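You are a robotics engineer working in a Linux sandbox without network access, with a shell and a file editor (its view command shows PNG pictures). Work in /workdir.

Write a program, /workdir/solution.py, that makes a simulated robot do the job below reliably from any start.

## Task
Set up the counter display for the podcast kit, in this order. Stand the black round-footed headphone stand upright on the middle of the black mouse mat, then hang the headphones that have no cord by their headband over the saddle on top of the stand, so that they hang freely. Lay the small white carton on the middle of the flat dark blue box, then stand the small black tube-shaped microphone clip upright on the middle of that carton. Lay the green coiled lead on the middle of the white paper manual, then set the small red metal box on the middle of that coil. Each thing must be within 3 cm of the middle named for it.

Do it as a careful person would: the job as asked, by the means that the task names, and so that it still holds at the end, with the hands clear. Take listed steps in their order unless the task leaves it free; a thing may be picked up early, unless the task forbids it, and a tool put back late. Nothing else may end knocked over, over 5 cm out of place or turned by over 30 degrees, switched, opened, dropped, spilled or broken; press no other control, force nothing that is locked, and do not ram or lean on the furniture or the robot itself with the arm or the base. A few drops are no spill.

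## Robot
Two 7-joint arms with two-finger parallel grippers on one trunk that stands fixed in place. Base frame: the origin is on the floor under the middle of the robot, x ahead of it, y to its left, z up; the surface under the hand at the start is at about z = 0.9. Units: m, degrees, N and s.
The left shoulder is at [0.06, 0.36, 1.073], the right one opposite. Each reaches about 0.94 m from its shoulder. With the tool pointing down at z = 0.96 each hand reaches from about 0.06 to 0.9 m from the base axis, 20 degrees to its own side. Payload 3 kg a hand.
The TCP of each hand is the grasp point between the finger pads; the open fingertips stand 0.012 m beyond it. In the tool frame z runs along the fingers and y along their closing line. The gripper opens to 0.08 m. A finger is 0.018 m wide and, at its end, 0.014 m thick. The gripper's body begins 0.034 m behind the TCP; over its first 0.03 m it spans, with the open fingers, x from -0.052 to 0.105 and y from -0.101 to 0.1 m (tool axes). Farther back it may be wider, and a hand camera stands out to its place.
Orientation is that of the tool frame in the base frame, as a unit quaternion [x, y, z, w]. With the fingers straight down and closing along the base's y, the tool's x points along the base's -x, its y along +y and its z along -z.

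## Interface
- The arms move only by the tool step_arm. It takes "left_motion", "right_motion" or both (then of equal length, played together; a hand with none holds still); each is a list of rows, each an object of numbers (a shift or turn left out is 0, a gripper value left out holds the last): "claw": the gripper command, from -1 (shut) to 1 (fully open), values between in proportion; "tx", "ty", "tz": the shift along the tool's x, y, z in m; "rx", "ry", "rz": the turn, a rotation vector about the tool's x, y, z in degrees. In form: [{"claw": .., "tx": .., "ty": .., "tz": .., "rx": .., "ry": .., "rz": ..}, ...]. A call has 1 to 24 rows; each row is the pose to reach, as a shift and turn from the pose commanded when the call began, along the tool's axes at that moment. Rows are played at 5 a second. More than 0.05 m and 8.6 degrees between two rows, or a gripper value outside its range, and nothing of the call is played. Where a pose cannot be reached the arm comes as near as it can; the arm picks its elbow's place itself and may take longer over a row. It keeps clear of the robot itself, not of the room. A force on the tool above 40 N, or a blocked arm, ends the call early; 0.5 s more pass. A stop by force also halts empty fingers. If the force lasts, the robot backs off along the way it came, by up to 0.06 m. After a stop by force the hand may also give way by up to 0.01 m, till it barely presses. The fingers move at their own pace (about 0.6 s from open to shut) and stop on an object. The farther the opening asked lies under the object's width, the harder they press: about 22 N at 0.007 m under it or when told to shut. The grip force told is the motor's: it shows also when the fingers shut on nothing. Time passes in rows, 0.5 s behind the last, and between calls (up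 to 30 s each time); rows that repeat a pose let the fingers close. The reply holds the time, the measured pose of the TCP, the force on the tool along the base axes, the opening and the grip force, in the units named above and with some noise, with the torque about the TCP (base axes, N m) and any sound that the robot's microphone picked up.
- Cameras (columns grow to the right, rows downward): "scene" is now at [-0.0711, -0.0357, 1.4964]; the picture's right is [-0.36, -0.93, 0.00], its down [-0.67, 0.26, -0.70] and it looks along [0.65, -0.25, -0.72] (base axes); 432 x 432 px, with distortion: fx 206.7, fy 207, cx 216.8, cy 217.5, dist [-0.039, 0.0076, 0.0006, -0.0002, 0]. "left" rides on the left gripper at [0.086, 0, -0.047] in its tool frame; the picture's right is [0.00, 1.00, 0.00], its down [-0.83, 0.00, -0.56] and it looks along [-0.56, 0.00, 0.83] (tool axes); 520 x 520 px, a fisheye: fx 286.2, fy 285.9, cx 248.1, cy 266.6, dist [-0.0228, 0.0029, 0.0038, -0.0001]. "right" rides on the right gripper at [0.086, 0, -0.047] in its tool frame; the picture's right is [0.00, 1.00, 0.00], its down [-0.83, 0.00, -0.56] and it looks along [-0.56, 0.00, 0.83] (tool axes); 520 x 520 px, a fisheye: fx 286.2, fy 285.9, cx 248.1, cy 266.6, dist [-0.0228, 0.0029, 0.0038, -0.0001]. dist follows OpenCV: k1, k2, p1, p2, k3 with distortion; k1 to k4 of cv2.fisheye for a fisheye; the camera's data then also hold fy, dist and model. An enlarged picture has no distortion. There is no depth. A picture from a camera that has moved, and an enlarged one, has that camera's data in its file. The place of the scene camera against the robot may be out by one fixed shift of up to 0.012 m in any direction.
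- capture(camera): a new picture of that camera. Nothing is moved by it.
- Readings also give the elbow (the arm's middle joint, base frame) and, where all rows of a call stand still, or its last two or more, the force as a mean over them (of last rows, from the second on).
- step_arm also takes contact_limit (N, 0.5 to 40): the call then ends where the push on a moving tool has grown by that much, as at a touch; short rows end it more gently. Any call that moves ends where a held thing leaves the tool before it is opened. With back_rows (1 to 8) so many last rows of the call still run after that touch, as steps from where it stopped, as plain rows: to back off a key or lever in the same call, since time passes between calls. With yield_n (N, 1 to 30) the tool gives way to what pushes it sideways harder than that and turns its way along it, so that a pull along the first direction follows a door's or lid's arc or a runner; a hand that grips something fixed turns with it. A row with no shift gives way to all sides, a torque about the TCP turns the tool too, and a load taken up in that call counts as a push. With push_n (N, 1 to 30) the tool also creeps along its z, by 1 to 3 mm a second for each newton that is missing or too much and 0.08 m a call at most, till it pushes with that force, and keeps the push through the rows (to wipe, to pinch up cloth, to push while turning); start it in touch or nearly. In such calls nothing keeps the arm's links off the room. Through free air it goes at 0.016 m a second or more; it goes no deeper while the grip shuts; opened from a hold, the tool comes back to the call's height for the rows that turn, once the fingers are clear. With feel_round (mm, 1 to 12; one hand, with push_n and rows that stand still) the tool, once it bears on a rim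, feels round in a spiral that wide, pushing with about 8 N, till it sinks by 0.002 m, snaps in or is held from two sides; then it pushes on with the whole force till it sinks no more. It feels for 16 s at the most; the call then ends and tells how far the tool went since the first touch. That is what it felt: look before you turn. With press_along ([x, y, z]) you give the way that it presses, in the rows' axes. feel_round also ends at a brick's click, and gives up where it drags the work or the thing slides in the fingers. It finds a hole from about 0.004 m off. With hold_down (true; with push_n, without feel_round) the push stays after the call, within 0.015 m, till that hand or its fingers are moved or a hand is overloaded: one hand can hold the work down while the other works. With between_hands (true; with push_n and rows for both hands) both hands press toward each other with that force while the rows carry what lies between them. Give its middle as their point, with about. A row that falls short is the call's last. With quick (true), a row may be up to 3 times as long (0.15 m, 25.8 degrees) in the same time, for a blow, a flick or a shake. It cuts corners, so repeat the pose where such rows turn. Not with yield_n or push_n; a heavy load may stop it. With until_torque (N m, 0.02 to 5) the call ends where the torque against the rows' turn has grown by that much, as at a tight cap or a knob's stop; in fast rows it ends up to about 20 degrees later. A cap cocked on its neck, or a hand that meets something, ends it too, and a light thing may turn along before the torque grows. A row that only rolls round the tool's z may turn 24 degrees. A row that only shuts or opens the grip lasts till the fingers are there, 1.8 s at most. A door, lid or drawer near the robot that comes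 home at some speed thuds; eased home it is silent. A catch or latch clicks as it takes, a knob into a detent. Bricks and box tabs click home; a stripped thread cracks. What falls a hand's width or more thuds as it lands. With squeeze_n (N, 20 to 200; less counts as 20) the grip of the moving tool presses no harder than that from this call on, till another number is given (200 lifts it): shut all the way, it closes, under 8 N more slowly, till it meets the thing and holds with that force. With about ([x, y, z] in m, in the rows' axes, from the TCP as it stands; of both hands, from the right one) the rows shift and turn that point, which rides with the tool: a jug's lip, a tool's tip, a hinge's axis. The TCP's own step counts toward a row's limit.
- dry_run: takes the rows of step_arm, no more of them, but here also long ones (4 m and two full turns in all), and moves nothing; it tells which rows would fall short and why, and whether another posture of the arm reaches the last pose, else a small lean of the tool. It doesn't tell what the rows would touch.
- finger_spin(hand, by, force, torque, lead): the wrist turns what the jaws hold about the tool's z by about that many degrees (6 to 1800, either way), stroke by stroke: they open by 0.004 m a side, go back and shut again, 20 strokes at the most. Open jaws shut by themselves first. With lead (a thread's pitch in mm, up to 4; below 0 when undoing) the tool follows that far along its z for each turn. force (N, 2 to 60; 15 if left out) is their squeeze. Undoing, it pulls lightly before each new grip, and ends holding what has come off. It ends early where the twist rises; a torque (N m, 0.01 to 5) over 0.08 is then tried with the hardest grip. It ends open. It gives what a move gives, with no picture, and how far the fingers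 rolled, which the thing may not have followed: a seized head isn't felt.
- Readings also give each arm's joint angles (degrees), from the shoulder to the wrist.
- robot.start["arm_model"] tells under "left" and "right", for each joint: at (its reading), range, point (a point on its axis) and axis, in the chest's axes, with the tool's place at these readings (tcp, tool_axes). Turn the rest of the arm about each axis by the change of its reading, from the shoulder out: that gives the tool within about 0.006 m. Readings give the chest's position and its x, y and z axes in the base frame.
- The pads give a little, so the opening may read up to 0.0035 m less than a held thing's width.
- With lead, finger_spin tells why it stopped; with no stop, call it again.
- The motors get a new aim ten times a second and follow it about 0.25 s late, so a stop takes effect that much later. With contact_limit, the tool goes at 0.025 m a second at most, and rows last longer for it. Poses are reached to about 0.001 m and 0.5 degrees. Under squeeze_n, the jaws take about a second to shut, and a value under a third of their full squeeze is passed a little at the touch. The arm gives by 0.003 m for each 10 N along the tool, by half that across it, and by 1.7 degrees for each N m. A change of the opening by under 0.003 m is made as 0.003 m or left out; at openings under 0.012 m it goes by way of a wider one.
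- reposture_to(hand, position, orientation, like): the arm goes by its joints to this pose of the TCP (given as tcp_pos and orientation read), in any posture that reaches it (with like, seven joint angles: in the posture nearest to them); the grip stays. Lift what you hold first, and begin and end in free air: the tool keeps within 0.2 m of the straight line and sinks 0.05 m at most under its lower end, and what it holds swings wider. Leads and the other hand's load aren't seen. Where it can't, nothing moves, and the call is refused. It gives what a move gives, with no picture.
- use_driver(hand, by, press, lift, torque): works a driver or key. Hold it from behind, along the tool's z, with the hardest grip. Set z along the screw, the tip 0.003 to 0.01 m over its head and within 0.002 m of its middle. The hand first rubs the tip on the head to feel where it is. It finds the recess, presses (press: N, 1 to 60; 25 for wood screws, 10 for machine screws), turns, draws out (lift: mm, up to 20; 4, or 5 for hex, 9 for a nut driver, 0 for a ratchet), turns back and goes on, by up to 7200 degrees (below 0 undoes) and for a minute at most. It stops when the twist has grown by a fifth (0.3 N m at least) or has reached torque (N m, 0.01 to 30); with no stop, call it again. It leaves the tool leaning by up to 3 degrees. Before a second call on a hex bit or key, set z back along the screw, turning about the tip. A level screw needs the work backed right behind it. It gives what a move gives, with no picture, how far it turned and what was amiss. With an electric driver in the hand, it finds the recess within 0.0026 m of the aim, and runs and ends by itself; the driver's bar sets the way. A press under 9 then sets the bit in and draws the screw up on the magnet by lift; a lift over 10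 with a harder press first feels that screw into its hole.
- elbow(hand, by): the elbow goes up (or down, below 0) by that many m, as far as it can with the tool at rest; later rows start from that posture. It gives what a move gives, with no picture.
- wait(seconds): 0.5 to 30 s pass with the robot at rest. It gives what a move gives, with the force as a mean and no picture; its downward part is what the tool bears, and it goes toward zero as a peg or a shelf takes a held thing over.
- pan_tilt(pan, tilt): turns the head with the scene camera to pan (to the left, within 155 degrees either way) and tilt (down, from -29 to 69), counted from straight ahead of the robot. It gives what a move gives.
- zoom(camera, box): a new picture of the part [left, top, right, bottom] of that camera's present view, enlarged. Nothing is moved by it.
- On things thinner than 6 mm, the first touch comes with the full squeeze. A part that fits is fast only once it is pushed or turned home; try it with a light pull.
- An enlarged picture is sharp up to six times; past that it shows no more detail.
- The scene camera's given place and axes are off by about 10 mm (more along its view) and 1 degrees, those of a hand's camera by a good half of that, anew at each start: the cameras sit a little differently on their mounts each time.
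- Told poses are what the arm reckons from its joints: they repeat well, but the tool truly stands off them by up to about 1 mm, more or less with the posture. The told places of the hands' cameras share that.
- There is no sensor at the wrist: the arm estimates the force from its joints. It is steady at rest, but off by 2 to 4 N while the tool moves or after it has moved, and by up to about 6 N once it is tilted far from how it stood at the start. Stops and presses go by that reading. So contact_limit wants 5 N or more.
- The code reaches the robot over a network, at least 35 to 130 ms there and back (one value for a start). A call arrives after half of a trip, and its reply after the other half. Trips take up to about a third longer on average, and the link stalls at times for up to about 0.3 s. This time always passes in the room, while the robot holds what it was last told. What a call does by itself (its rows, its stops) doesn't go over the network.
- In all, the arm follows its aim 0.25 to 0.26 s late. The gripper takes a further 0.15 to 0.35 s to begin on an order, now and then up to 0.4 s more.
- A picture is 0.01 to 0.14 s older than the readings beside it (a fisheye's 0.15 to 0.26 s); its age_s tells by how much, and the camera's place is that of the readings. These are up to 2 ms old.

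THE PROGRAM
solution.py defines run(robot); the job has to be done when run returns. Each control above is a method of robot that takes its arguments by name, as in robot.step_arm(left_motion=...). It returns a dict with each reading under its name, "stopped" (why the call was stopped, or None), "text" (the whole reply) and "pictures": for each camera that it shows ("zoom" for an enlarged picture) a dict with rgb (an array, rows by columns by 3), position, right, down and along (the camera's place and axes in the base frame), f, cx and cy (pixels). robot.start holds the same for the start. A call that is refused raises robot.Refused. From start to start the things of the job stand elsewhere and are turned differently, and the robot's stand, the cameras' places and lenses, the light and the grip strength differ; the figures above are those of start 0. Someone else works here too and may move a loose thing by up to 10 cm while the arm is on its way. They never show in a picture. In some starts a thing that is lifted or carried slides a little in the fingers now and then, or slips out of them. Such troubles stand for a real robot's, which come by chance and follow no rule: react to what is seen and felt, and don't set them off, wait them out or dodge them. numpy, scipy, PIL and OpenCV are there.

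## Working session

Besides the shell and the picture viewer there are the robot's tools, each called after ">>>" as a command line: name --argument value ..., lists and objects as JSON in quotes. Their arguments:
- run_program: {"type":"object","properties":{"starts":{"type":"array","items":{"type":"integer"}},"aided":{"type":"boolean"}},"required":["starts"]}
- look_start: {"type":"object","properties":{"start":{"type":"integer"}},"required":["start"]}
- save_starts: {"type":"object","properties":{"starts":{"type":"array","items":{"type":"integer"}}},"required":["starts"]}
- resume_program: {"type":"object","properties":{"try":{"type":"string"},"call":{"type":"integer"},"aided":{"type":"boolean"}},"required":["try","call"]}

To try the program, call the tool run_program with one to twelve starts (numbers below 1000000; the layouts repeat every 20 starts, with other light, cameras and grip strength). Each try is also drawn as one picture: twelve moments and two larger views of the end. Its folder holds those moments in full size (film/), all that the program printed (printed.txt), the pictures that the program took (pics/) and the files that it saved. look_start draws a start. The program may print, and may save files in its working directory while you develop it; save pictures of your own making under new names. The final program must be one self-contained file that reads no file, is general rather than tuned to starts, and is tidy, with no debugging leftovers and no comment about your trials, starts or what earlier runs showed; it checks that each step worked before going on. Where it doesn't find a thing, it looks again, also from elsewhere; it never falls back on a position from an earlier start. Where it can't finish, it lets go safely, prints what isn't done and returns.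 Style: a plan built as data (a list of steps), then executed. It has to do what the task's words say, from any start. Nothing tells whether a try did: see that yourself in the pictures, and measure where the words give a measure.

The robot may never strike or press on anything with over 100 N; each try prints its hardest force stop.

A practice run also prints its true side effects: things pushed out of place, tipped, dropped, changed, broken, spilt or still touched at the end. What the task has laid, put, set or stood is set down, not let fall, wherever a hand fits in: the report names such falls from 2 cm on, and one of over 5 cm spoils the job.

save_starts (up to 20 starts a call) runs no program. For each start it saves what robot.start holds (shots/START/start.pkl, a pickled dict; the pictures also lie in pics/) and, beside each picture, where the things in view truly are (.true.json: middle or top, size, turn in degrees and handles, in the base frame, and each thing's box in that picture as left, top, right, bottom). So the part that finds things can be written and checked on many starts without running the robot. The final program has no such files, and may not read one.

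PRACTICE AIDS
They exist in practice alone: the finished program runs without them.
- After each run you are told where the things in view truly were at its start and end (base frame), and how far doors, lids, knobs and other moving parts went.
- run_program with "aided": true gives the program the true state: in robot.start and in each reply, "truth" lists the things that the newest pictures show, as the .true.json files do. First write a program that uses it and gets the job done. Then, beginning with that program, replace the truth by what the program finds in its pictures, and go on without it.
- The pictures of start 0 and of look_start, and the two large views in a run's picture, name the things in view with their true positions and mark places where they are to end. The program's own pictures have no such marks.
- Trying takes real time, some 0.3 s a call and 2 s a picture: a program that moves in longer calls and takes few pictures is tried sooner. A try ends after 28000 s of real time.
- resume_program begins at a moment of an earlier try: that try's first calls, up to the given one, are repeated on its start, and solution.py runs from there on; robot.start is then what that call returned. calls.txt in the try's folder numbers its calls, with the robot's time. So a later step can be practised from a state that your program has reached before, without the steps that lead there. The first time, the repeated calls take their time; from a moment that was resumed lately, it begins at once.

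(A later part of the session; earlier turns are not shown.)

```bash
cd /workdir; cat dev/parts/p2_kit.py
```

```text
# ------------------------------------------------------------------------------------------------
# The things and the room
# ------------------------------------------------------------------------------------------------

COUNTER_TOP = 0.9
COUNTER_DEPTH = 0.65
WORK_LENGTH = 1.85  # of the counter, from its right end
WALL_TOP = 1.315
FLAT = 0.01  # things lower than this are hardly in the way
FULL_OPENING = 0.08
POINTING_DOWN = turn("y", 180)
UPRIGHT = np.eye(4)
UP = np.array([0, 0, 1.0])


@dataclass
class Grip:
    """A way to hold a thing: the tool in the thing's frame, and the jaws' width and opening.
    Jaws that stay shut do not pinch the thing, but press on it."""
    tool: np.ndarray
    width: float
    opening: float
    cost: float
    fits: bool = None


def pinches(point, closing, width, opening, cost=0.0, cants=(0,)):
    """The grips at a point that close along a line (or canted against it), from all sides of it."""
    across = unit(np.array(closing, float))
    along = unit(np.cross(across, np.cross(across, [0, 0, 1] if abs(across[2]) < 0.9 else [0, 1, 0])))
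    tool = shift(*point)
    tool[:3, :3] = np.c_[np.cross(across, along), across, along]
    return [Grip(tool @ turn("z", flip) @ turn("y", lean) @ turn("x", cant), width, opening,
                 cost + abs(cant) / 6)
            for flip in (0, 180) for lean in range(0, 360, 15) for cant in cants]


def presses(height):
    """The grips by which shut jaws come down on the middle of a flat top."""
    return [grip for yaw in range(0, 180, 45)
            for grip in pinches((0, 0, height + 0.018), turn("z", yaw)[:3, 0], 0, 0)]


def leeway(give):
    """How far a fit may move a thing along and about the base axes, if it may tilt by `give`."""
    return np.array([0.02, 0.02, 0.0005 + 0.0015 * give, give, give, 15])


class Kind:
    """What is known beforehand of a thing.

    looks: its parts by colour, the chief colour first; symmetry: the turn about its upright axis
    that leaves it unchanged; twins: the turns that leave it looking much the same; fallen: the
    other ways in which it can rest; unseen: its parts of no telling colour; roughness: how loosely
    the model follows its outline; bevel: how far inside the model's its outline lies; give: how
    far it may lie off level, in degrees; axle: for a thing that would roll over if it were set
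    down upright, the height of the line along its x axis about which it does so; printed: it is a
    box with a plain top, whose four sides each bear a dark picture that is blue at its upper end.
    """

    def __init__(self, looks, symmetry, grips=(), twins=(), fallen=(), unseen=(), roughness=1.0,
                 bevel=0.0005, give=0.3, axle=None, printed=False):
        self.looks = {colour: Solid(parts) for colour, parts in looks.items()}
        self.colour = next(iter(looks))
        self.solid = Solid(sum(looks.values(), []) + list(unseen))
        self.symmetry, self.grips, self.roughness, self.bevel = symmetry, list(grips), roughness, bevel
        self.twins, self.axle, self.printed = twins, axle, printed
        self.height = self.solid.corners[:, 2].max()
        self.spread = leeway(give)
        self.rests = [UPRIGHT] + [self.grounded(rest) for rest in fallen]
        self.steady = self.rests[-1] if axle else UPRIGHT
        self.search_cell = float(np.clip(self.solid.radius / 15, 0.004, 0.007))
        self.search_reach = int((self.solid.radius + 0.02) / self.search_cell)
        self.templates = {}

    def grounded(self, rest):
        return moved(rest, -np.r_[self.middle(rest)[:2], self.bottom(rest)])

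    def bottom(self, pose):
        return carry(pose, self.solid.corners)[:, 2].min()

    def middle(self, pose):
        return carry(pose, self.solid.centre[None])[..., 0, :]

    def yaws(self, rest, step):
        return np.arange(0, self.symmetry if rest is UPRIGHT else 360, step)

    def slices(self, rest):
        """Level cuts through the thing's chief colour, as heights with templates to search by."""
        if id(rest) not in self.templates:
            look, cell = self.looks[self.colour], self.search_cell
            top = carry(rest, look.corners)[:, 2].max()
            count = int(np.ceil(top / 0.04))
            steps = np.arange(-self.search_reach, self.search_reach + 1) * cell
            cuts = []
            for low in np.arange(count) * top / count:
                heights = np.arange(low + 0.001, low + top / count, 0.004)
                grid = np.stack(np.meshgrid(steps, steps, heights, indexing="ij"), -1)
                solid = look.distance(carry(inverse(rest), grid.reshape(-1, 3)), 0.005) < 0.002
                solid = solid.reshape(grid.shape[:3])
                if solid.any():
                    inside = solid.any(2).astype(np.float32)
                    away = cv2.distanceTransform(np.uint8(1 - inside), cv2.DIST_L2, 3) * cell
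                    ring = ((away > 0.004) & (away < 0.02)).astype(np.float32)
                    cuts.append((np.average(heights, weights=solid.sum((0, 1))), np.sqrt(inside.sum()),
                                 inside / inside.sum() - ring / ring.sum()))
            total = 2 * sum(weight for _, weight, _ in cuts)
            self.templates[id(rest)] = [(height, cut * weight / total) for height, weight, cut in cuts]
        return self.templates[id(rest)]


def stand_kind():
    parts = [drum(0.124, 0.009, (0, 0, 0.0045)), drum(0.01, 0.206, (0, 0.056, 0.111)),
             span((-0.013, -0.023, 0.2135), (0.013, 0.063, 0.221))]
    grips = pinches((0, 0.004, 0.217), (1, 0, 0), 0.026, 0.06)
    return Kind({"dark": parts}, 360, grips, bevel=0.0003)


def headphones_kind():
    underside = np.array([(0.014, 0.199), (0.042, 0.1865), (0.063, 0.1655), (0.072, 0.142)])
    dark, silver = [block((0.031, 0.0365, 0.009), (0, 0, 0.2035))], []
    for side in (-1, 1):
        for start, end in zip(underside, underside[1:]):
            way = unit(end - start)
            x, z = (start + end) / 2 + 0.0045 * np.array([-way[1], way[0]])
            slope = np.degrees(np.arctan2(-way[1], way[0]))
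            dark.append(block((length(end - start) + 0.003, 0.0365, 0.009), (side * x, 0, z),
                              "y", side * slope))
        dark += [drum(0.095, 0.022, (side * 0.047, 0, 0.048), "x"),
                 block((0.007, 0.024, 0.04), (side * 0.08, 0, 0.092))]
        silver += [drum(0.092, 0.016, (side * 0.066, 0, 0.048), "x"),
                   drum(0.062, 0.011, (side * 0.0795, 0, 0.048), "x"),
                   block((0.011, 0.04, 0.04), (side * 0.083, 0, 0.13))]
    grips = pinches((0, 0, 0.205), (0, 1, 0), 0.036, 0.065)
    grips += [replace(grip, tool=backed(grip.tool, 0.02)) for side in (-1, 1)
              for grip in pinches((side * 0.0605, 0, 0.048), (1, 0, 0), 0.049, 0.07, 1.0)]
    return Kind({"dark": dark}, 180, grips, fallen=[turn("x", 100.5)], unseen=silver, roughness=1.3,
                bevel=0.001, axle=0.048)


def clip_kind():
    parts = [drum(0.0225, 0.03, (0, 0, 0.015)), drum(0.0365, 0.04, (0, 0, 0.05))]
    grips = [grip for yaw in range(0, 180, 30)
             for grip in pinches((0, 0, 0.053), turn("z", yaw)[:3, 0], 0.037, 0.065)]
    grips += [Grip(backed(grip.tool, 0.007), 0.037, 0.052, cost)
              for yaw, cost in ((0, 0.7), (-12, 1.5), (12, 1.5))
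              for grip in pinches((0, 0, 0.053), turn("z", yaw)[:3, 0], 0.037, 0.052)]
    grips += [replace(grip, tool=backed(grip.tool, 0.005))
              for grip in pinches((0, 0, 0.012), (1, 0, 0), 0.023, 0.045, 2.5)]
    return Kind({"dark": parts}, 1, grips, fallen=[turn("x", 90)])


def coil_kind():
    radii = np.array([0.054, 0.0625])
    angles = np.radians(np.arange(0, 361, 20) + 10)
    ring = np.c_[np.cos(angles), np.sin(angles)] * radii
    green, grips = [], []
    for start, end in zip(ring, ring[1:]):
        way = end - start
        green.append(block((length(way) + 0.002, 0.013, 0.024), (*(start + end) / 2, 0.015),
                           "z", np.degrees(np.arctan2(way[1], way[0]))))
    for degrees, opening, outward, cost in ((90, 0.034, 0, 0), (-90, 0.034, 0, 0.3),
                                            (25, 0.028, 0.0015, 1.2), (155, 0.028, 0.0015, 1.2)):
        spot = turn("z", degrees)[:2, 0]
        across = unit(spot / radii)
        grips += pinches((*(spot * radii + outward * across), 0.022), (*across, 0), 0.018, opening, cost,
                         (0, -10, 10))
    dark, silver = [], []
    for side in (-1, 1):
        dark += [block((0.021, 0.0125, 0.03), (side * 0.049, 0, 0.015)),
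                 drum(0.021, 0.033, (side * 0.0105, -0.0065, 0.015), "y")]
        silver.append(drum(0.017, 0.015, (side * 0.0105, 0.0175, 0.015), "y"))
    return Kind({"green": green, "dark": dark, "white": silver}, 360, grips, twins=range(30, 360, 30),
                roughness=1.5, bevel=0.001)


def box_kind(colour, size, grips=(), bevel=0.0015, **more):
    return Kind({colour: [block(size, (0, 0, size[2] / 2))]}, 180, grips, bevel=bevel, **more)


def red_box_kind():
    grips = [grip for x, z, cost in ((0, 0.018, 0), (0, 0.025, 0.6), (-0.018, 0.021, 1), (0.018, 0.021, 1))
             for grip in pinches((x, 0, z), (0, 1, 0), 0.052, 0.072, cost, (0, -10, 10))]
    return box_kind("red", (0.08, 0.052, 0.024), grips + presses(0.024))


def carton_kind():
    grips = [grip for y, cost in ((0, 0), (-0.015, 0.8), (0.015, 0.8))
             for grip in pinches((0, y, 0.047), (1, 0, 0), 0.07, FULL_OPENING, cost, (0, -8, 8))]
    for y in (-0.062, 0.062):
        grips += pinches((0, y, 0.044), (1, 0, 0), 0.07, FULL_OPENING, 2.5)
        grips += [grip for x in (-0.019, 0.019) for grip in pinches((x, y, 0.03), (0, 0, 1), 0.06, 0.076)]
    return box_kind("white", (0.07, 0.16, 0.06), grips + presses(0.06), fallen=[turn("x", 90)], printed=True)


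KINDS = {
    "blue box": box_kind("blue", (0.14, 0.2, 0.05)),
    "red box": red_box_kind(),
    "coil": coil_kind(),
    "manual": box_kind("white", (0.21, 0.15, 0.008), bevel=0.001, give=3),
    "carton": carton_kind(),
    "mixer": box_kind("slate", (0.22, 0.22, 0.034), unseen=[block((0.19, 0.19, 0.02), (0, 0, 0.044))],
                      roughness=2),
    "headphones": headphones_kind(),
    "mat": box_kind("dark", (0.197, 0.165, 0.003), bevel=0.001),
    "stand": stand_kind(),
    "clip": clip_kind(),
}
OPEN_PADS = Kind({"dark": [span((-0.011, side * 0.0405, -0.0045), (0.007, side * 0.05, 0.011))
                           for side in (-1, 1)]}, 180, roughness=0.4, bevel=0)


@dataclass(eq=False)
class Thing:
    """A thing as it is known. seat: a pose that gives the height and the way in which it rests;
    lost: it is not at its pose any more, and has not been seen elsewhere; fell: it slipped, and
    has not been set down since; alarms: how often it was doubted at this place; misses: how often
    it was searched for in vain."""
    name: str
    kind: Kind
    pose: np.ndarray = None
    seat: np.ndarray = None
    held_by: str = None
    lost: bool = True
    fell: bool = False
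    alarms: int = 0
    misses: int = 0

    def middle(self):
        return self.kind.middle(self.pose)

    def seated(self):
        """Its seat, slid and turned to where the thing is."""
        pose = turn("z", heading(self.pose @ inverse(self.seat))) @ self.seat
        return moved(pose, (self.middle() - self.kind.middle(pose)) * [1, 1, 0])


# The counter, its back wall with what is fixed to it, the remote control and the corded headphones
# at its two ends, the flight case and the microphone boom, as they stand from the counter's front
# right corner; each with how far its place can be trusted.
ROOM = [(Solid(parts, spacing=0.5), trust) for trust, parts in (
    (8.0, [span((0, 0, 0.5), (COUNTER_DEPTH, 2.6, COUNTER_TOP))]),
    (1.5, [span((COUNTER_DEPTH, 0, 0.5), (0.9, 2.6, WALL_TOP))]),
    (1.0, [span((0.62, 0.08, 1.21), (0.7, 0.61, WALL_TOP)), span((0.56, 0.03, 1.16), (0.7, 0.17, 1.42))]),
    (1.0, [span((0.35, 0.03, COUNTER_TOP), (0.53, 0.12, 0.93))]),
    (1.0, [span((0.38, 1.88, COUNTER_TOP), (0.62, 2.12, 1.11))]),
    (0.8, [block((0.28, 0.17, 0.27), (-0.173, 0.176, 1.08), "z", 12)]),
    (1.0, [rod((-0.122, 1.572, 1.15), (-0.122, 1.572, 1.24), 0.035),
           rod((-0.122, 1.59, 1.22), (-0.122, 1.852, 1.45), 0.035),
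           rod((-0.122, 1.852, 1.45), (-0.122, 2.21, 1.28), 0.035)]))]


class World:
    """The things, and the room about the counter, placed by the counter's front right corner."""

    def __init__(self, front, right):
        self.front, self.right, self.back = front, right, front + COUNTER_DEPTH
        self.things = {name: Thing(name, kind) for name, kind in KINDS.items()}
        self.corner = shift(front, right, 0)

    def others(self, thing):
        return [other for other in self.things.values() if other is not thing and not other.lost]

    def bounds(self, margin=0.0):
        """The ranges of x and y on the counter in which things of the job are looked for."""
        return np.array([[self.front, self.back], [self.right, self.right + WORK_LENGTH]]) + [margin, -margin]

    def floors(self, thing, bounds):
        """The tops on which the thing may rest within these ranges of x and y: heights and ranges."""
        floors = [(COUNTER_TOP, bounds)]
        for other in self.others(thing):
            corners = carry(other.pose, other.kind.solid.corners)
            shared = np.c_[np.maximum(corners.min(0)[:2], bounds[:, 0]),
                           np.minimum(corners.max(0)[:2], bounds[:, 1])]
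            bears = (FLAT < other.kind.height < 0.065
                     and other.kind.solid.radius > 0.8 * thing.kind.solid.half[0])
            if bears and not other.held_by and (np.diff(shared) > 0.01).all():
                deck = carry(other.pose, other.kind.looks[other.kind.colour].corners)[:, 2].max()
                floors.append((corners[:, 2].max(), shared))
                if floors[-1][0] > deck + 0.01:
                    floors.append((deck, shared))
        return floors

    def bedded(self, thing, pose):
        """The pose, lifted onto any flat thing that lies under its middle."""
        middle, lift = thing.kind.middle(pose), 0
        for other in self.others(thing):
            if other.kind.height < FLAT:
                top = middle[2] + 1 - other.kind.solid.depth(other.pose, middle + UP, -UP[None])[0]
                lift = max(lift, top - thing.kind.bottom(pose))
        return raised(pose, lift)

    def has_room(self, thing, pose):
        """Whether the thing could be at this pose without being sunk in the counter or another thing."""
        return thing.kind.bottom(pose) > COUNTER_TOP - 0.006 and all(
            thing.kind.solid.gaps_to(other.kind.solid, inverse(other.pose) @ pose[None], 0.001)[0] > -0.012
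            for other in self.others(thing))

    def ends_on_counter(self, origin, rays):
        """Which rays end on the counter or on its back wall."""
        with np.errstate(divide="ignore", invalid="ignore"):
            top = origin + rays * ((COUNTER_TOP - origin[2]) / rays[:, 2])[:, None]
            wall = origin + rays * ((self.back - origin[0]) / rays[:, 0])[:, None]
        on_top = ((rays[:, 2] < 0) & (top[:, 0] > self.front + 0.012) & (top[:, 0] < self.back)
                  & (top[:, 1] > self.right + 0.012))
        on_wall = ((rays[:, 0] > 0) & (wall[:, 2] > COUNTER_TOP) & (wall[:, 2] < WALL_TOP - 0.1)
                   & (wall[:, 1] > self.right + 0.012))
        return on_top | on_wall
```

```bash
cd /workdir; ls runs/030_start1005 runs/030_start1005/film runs/029_start79; ls dev; cat dev/mk.py
```

```text
runs/029_start79:
calls.txt
film
film.png
log.txt
pics
printed.txt
rec.pkl
solution.py

runs/030_start1005:
calls.txt
film
film.png
pics
printed.txt
solution.py

runs/030_start1005/film:
00_0s.png
01_40s.png
02_57s.png
03_70s.png
04_87s.png
05_103s.png
06_116s.png
07_132s.png
08_160s.png
09_179s.png
10_198s.png
11_215s.png
build.py
col.py
common.py
debug.py
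draw.py
e.py
e1.py
e2.py
e3.py
e4.py
e5.py
ed.py
explib.py
final_v1.py
geo.py
kin.py
last_full.py
lg
mk.py
montage.py
mounts12.pkl
odd
parts
parts_v1
replay.py
shape0.py
show.py
sm
sol.py
t.py
t1.py
t_62.py
t_arm.py
t_ax.py
t_b.py
t_bias.py
t_clipfall.py
t_close.py
t_coil.py
t_drop.py
t_edge.py
t_fall.py
t_find.py
t_h.py
t_ink.py
t_move.py
t_move2.py
t_oth.py
t_pad.py
t_plan.py
t_q.py
t_r.py
t_shape.py
t_side.py
t_synth.py
x_coil.py
import sys,build
s=build.source()
if 'final' not in sys.argv:
    s+=open('/workdir/dev/debug.py').read()
    for a in sys.argv[1:]: s+=a+'\n'
compile(s,'solution.py','exec'); open('/workdir/solution.py','w').write(s); print(len(s.split('\n')),'lines')
```

```bash
cd /workdir; cat dev/parts/p7_worker.py
```

```text
# ------------------------------------------------------------------------------------------------
# Doing the work
# ------------------------------------------------------------------------------------------------

TRIES = 9  # transfers begun for one step, at the most
CENTRED = 0.015  # a thing that is farther from its place is set down anew
ALLOWED = 0.027  # the same for one that hangs, bears another, or has had all its tries
OVERSHOOT = 0.012  # how far below its expected place a thing is lowered in search of a touch
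PRESS = 10  # N, on a thing that is dragged


class Worker:
    """Carries out steps, and checks each of them."""

    def __init__(self, robot):
        self.body = Body(robot)
        self.figure, self.eyes = self.body.figure, Eyes(self.body)
        self.world = self.planner = None

    # Looking about

    def survey(self):
        """Finds the counter and the things, from where the hands start and from further places."""
        eyes = self.eyes
        views = [eyes.view_of(self.body.robot.start["pictures"][camera], camera) for camera in CAMERAS]
        jaws = eyes.jaws_in(views)

        def add_view(hand):
            views.extend(eyes.look(hand))
            jaws.extend(eyes.jaws_in(views[-1:]))

        with contextlib.suppress(Trouble):
            self.body.follow("right", LOOKOUTS["right"])
        add_view("right")
        eyes.find_counter(views, jaws)
        self.world, self.planner = eyes.world, Planner(eyes.world, self.figure)
        for hand, places in (("right", PARKS), ("left", LOOKOUTS), ("left", PARKS)):
            with contextlib.suppress(Trouble):
                self.go(hand, self.planner.posture_at(hand, places[hand]))
                add_view(hand)
        views.extend(eyes.look("scene"))
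        eyes.find_all(views, jaws)
        self.find_lost(views)

    def review(self):
        """Brings all things up to date by all cameras, with the hands out of the way."""
        self.clear_hands()
        views = self.eyes.look(*CAMERAS)
        lost = [thing for thing in self.world.things.values() if thing.lost]
        for thing in lost:
            self.eyes.locate(thing, views)
        for thing in self.world.others(None):
            self.eyes.follow(thing, views, PLAIN if thing in lost else SURE)
        self.find_lost(views)

    def find_lost(self, views):
        """Looks for the lost things in these views, and for the unclear ones from further places."""
        lost = [thing for thing in self.world.things.values() if thing.lost]
        unclear = [thing for thing in lost if self.eyes.locate(thing, views) < PLAIN]
        for thing in unclear:
            thing.lost, more = True, list(views)
            for hand, lookouts in self.lookouts_for(thing) if thing.misses < 2 else ():
                with contextlib.suppress(Trouble):
                    self.park(OTHER[hand])
                    self.go(hand, self.planner.posture_at(hand, lookouts))
                    more += self.eyes.look(hand)
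                if self.eyes.locate(thing, more) > LIKELY:
                    break
            else:
                thing.misses += 1

    def lookouts_for(self, thing):
        """Hands, each with poses to look from: at the thing's last place, then all over the counter."""
        places = [(self.world.front + 0.33, y) for y in (-0.65, -0.3, 0.1, 0.45)]
        if thing.pose is not None:
            places.insert(0, thing.middle()[:2])
        return [("left" if y > -0.1 else "right",
                 [shift(x, y, z) @ turn("z", yaw) @ shift(-0.1) @ POINTING_DOWN
                  for z in (1.22, 1.32) for yaw in (0, -40, 40)]) for x, y in places]

    # Moving an empty arm

    def go(self, hand, posture):
        way = None if posture is None else self.planner.transit(hand, posture)
        if way is None:
            raise Trouble(f"the {hand} arm has no clear way")
        for stop in way:
            self.body.reposture(hand, stop)

    def park(self, hand):
        """Takes an arm out of the way; where that fails, once more from a little higher up."""
        park = self.planner.parks[hand]
        if np.abs(self.figure.postures[hand] - park).max() > np.radians(15):
            try:
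                self.go(hand, park)
            except Trouble:
                self.body.follow(hand, [raised(self.figure.tools[hand], ABOVE)])
                self.go(hand, park)

    def withdraw(self, hand):
        """Draws the fingers back and up, as far as the arm reaches."""
        with contextlib.suppress(Trouble):
            self.body.follow(hand, way_to(self.figure.tools[hand])[1:], step=0.03)

    def clear_hands(self):
        for hand in HANDS:
            with contextlib.suppress(Trouble):
                self.park(hand)

    # Working through the plan

    def offset(self, step):
        """How far the step's thing is from its place; infinite if it does not rest on its base."""
        thing, base = self.world.things[step.thing], self.world.things[step.base]
        if thing.lost or base.lost or thing.held_by:
            return np.inf
        place = inverse(base.pose) @ thing.pose
        distance = length(place[:2, 3])
        level = max(tilt(place), tilt(base.pose)) < 15 and abs(place[2, 3] - step.height) < 0.01
        return distance if level and distance < base.kind.solid.radius else np.inf

    def pending(self, plan, tries):
        """The steps that are still to be done and can be, in their order."""
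        things = self.world.things
        steps, unfit = [], {name for name, thing in things.items() if thing.lost}
        for step in plan:
            bears = any(later.base == step.thing and np.isfinite(self.offset(later)) for later in plan)
            hangs = any(step.entry) and np.isfinite(self.offset(step))
            final = bears or hangs or tries[step] >= TRIES
            if self.offset(step) < (ALLOWED if final else 0 if things[step.thing].fell else CENTRED):
                continue
            if final or unfit & {step.thing, step.base}:
                unfit.add(step.thing)
            else:
                steps.append(step)
        return steps

    def execute(self, plan):
        """Makes one transfer after another, each followed by a review, until nothing is pending."""
        tries = dict.fromkeys(plan, 0)
        while steps := self.pending(plan, tries):
            tries[steps[0]] += 1
            try:
                self.transfer(*self.choose(steps))
            except Trouble as trouble:
                print(f"{steps[0].words}: {trouble}")
            self.review()

    def choose(self, steps):
        """The next thing to move, its base (None for the counter) and the transfer."""
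        step = steps[0]
        thing, base = self.world.things[step.thing], self.world.things[step.base]
        early = self.planner.early_move(steps)
        if early:
            return early[0], None, early[1]
        goals = self.planner.goals(step, steps[1:])
        direct = self.planner.transfer(thing, base, goals)
        cost = direct.cost - goals[0].cost if direct else np.inf
        staged = self.planner.staging(step) if cost > EASY else None
        if staged and staged.cost + (1 if tilt(staged.goal.pose) < 45 else 3) < cost:
            return thing, None, staged
        if direct:
            return thing, base, direct
        freeing = self.planner.removal(thing, base) or self.planner.slide(thing)
        if freeing is None:
            raise Trouble(f"no way to move the {thing.name}")
        return thing, None, freeing

    def transfer(self, thing, base, transfer):
        """Takes a thing and sets it down on its base; puts it back where that cannot be done."""
        hold, planned = transfer.hold, transfer.goal
        anchor = np.eye(4) if base is None else inverse(base.pose)

        def goal():
            change = anchor if base is None else base.pose @ anchor
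            return Goal(change @ planned.pose, change[:3, :3] @ planned.entry)

        self.approach(thing, hold)
        if hold.grip.opening == 0:
            self.drag(thing, hold.hand, (planned.pose - thing.pose)[:3, 3] * [1, 1, 0])
            return
        origin = thing.pose
        self.take(thing, hold)
        try:
            self.deliver(thing, base, transfer, goal)
            self.release(thing, hold.grip.opening, goal().pose)
        finally:
            if thing.held_by:
                self.put_back(thing, hold.grip, origin)

    # Taking

    def aim(self, thing, hold, demanded):
        """The tool's pose at the grip, by a close look at the thing; and the view taken."""
        views = self.eyes.look(hold.hand)
        self.eyes.follow(thing, views, demanded)
        tool = min((thing.pose @ turn("z", spin) @ hold.grip.tool
                    for spin in range(0, 360, thing.kind.symmetry)), key=lambda tool: gap(tool, hold.tool)[1])
        distance, angle = gap(tool, hold.tool)
        if thing.lost or distance > 0.015 or angle > 12:
            raise Trouble(f"{thing.name} not where it was")
        return tool, views

    def approach(self, thing, hold):
        """Brings the open hand round the thing, correcting its aim by each look on the way."""
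        hand, arm = hold.hand, self.figure.arms[hold.hand]
        self.park(OTHER[hand])
        posture = hold.posture
        for tool in way_to(hold.tool)[1:]:
            posture = arm.toward(posture, tool, 4)
        self.go(hand, posture)
        tool, views = self.aim(thing, hold, LIKELY)
        self.eyes.check_top(thing, views[0])
        self.eyes.check_others(thing, views)
        try:
            self.body.follow(hand, [backed(tool, HOVER)], hold.grip.opening)
            tool, _ = self.aim(thing, hold, LIKELY)
            self.body.follow(hand, [backed(tool, HOVER - 0.012)])
            if self.body.feel(hand, tool, 0.005):
                if gap(self.figure.tools[hand], tool)[0] > 0.006:
                    shun(hold.grip, thing.kind)
                    raise Trouble(f"the fingers met something on their way to the {thing.name}")
                self.body.follow(hand, [backed(self.figure.tools[hand], 0.002)])
            distance, angle = gap(self.aim(thing, hold, GONE)[0], self.figure.tools[hand])
            if distance > 0.01 or angle > 10:
                raise Trouble(f"{thing.name} not between the fingers")
        except Trouble:
            self.body.follow(hand, way_to(tool)[1:])
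            raise

    def take(self, thing, hold):
        hand = hold.hand
        self.body.set_jaws(hand, 0)
        tool = self.figure.tools[hand]
        if abs(self.figure.widths[hand] - hold.grip.width) > 0.006:
            shun(hold.grip, thing.kind)
            self.body.set_jaws(hand, hold.grip.opening)
            self.withdraw(hand)
            raise Trouble(f"the fingers did not close on the {thing.name} as they should")
        nominals = [inverse(hold.grip.tool) @ turn("z", spin) for spin in range(0, 360, thing.kind.symmetry)]
        nominal = min(nominals, key=lambda in_hand: gap(tool @ in_hand, thing.pose)[1])
        slid = (inverse(tool) @ thing.pose - nominal)[:3, 3] * [1, 0, 1]
        thing.held_by, thing.pose = hand, tool @ moved(nominal, slid)

    def drag(self, thing, hand, way):
        """Slides a thing along the counter, with the shut fingers pressing on its top."""
        tools = self.figure.tools
        if self.body.feel(hand, raised(tools[hand], -0.015), 0.002):
            self.body.play(hand, sampled([tools[hand]] * 4 + [moved(tools[hand], way)], 0.006), push_n=PRESS)
            thing.pose, thing.lost = moved(thing.pose, way), True
        self.withdraw(hand)

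    # Carrying and setting down

    @contextlib.contextmanager
    def holding(self, thing):
        """Has a held thing go with the hand, and checks by the fingers that it is still held."""
        hand = thing.held_by
        in_hand, width = inverse(self.figure.tools[hand]) @ thing.pose, self.figure.widths[hand]
        try:
            yield hand
        except Trouble:
            self.body.call("wait", seconds=1)
            raise
        finally:
            thing.pose = self.figure.tools[hand] @ in_hand
            if abs(self.figure.widths[hand] - width) > min(0.007, width / 2):
                self.let_go(thing)
                raise Trouble(f"{thing.name} slipped in the fingers")

    def carry(self, thing, route, step=0.03):
        with self.holding(thing) as hand:
            self.body.follow(hand, route, step=step)

    def route_to(self, thing, grip, goal):
        hand = thing.held_by
        hold = Hold(hand, grip, self.figure.tools[hand], self.figure.postures[hand])
        return self.planner.route(thing, hold, goal, 30)[0]

    def tool_for(self, thing, pose):
        """The tool's pose that brings the held thing to this pose."""
        return pose @ inverse(thing.pose) @ self.figure.tools[thing.held_by]

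    def watch(self, thing, base):
        """Looks whether the held thing has slid, and whether its base is still in its place."""
        views = self.eyes.look(thing.held_by)
        self.eyes.follow_held(thing, views)
        if base:
            self.eyes.follow(base, views, LIKELY)
            if base.lost:
                self.eyes.locate(base, self.eyes.look(*CAMERAS))
            if base.lost:
                raise Trouble(f"{base.name} not where it was")

    def deliver(self, thing, base, transfer, goal):
        """Carries the held thing to its goal and lowers it until it rests there."""
        spare_route = transfer.route
        for highest in (0.014, 0.014, CLEAR, CLEAR):
            aimed = goal()
            route, spare_route = self.route_to(thing, transfer.hold.grip, aimed) or spare_route, None
            if route is None:
                raise Trouble(f"no clear way for the {thing.name}")
            self.carry(thing, route)
            self.watch(thing, base)
            if aimed.entry.any() and gap(goal().pose, aimed.pose)[0] < 0.015:
                over = self.tool_for(thing, raised(goal().pose, CLEAR))
                self.carry(thing, [moved(over, goal().entry), over], step=0.015)
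                self.watch(thing, base)
            if gap(goal().pose, aimed.pose)[0] < 0.015 and self.lower(thing, goal().pose, highest):
                return
        raise Trouble(f"{thing.name} not coming to rest on the place meant")

    def lower(self, thing, pose, highest):
        """Lowers the held thing until it touches; tells whether it did, at most this high over the pose."""
        self.carry(thing, [self.tool_for(thing, raised(pose, CLEAR - 0.006))])
        with self.holding(thing) as hand:
            touched = self.body.feel(hand, self.tool_for(thing, raised(pose, -OVERSHOOT)), 0.002)
        return touched and thing.pose[2, 3] < pose[2, 3] + highest

    def release(self, thing, opening, seat):
        """Opens the hand and draws it away from the thing."""
        hand = thing.held_by
        self.body.set_jaws(hand, opening)
        thing.held_by, thing.seat, thing.fell, thing.alarms = None, seat, False, 0
        thing.pose = thing.seated()
        self.withdraw(hand)

    def put_back(self, thing, grip, origin):
        """Sets a held thing down where it was taken from, or else where it is."""
        with contextlib.suppress(Trouble):
            route = self.route_to(thing, grip, Goal(raised(origin, 0.02)))
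            if route:
                self.carry(thing, route)
        if thing.held_by:
            self.let_go(thing)

    def let_go(self, thing):
        """Sets down whatever the fingers still have of the thing, and draws the hand away."""
        hand = thing.held_by
        thing.held_by, thing.lost, thing.fell, thing.alarms = None, True, True, 0
        if self.figure.widths[hand] > 0.003:
            way_down = thing.kind.bottom(thing.pose) - COUNTER_TOP + OVERSHOOT
            self.body.feel(hand, raised(self.figure.tools[hand], -way_down), 0.004)
            self.body.set_jaws(hand, min(self.figure.widths[hand] + 0.02, FULL_OPENING))
        self.withdraw(hand)
```

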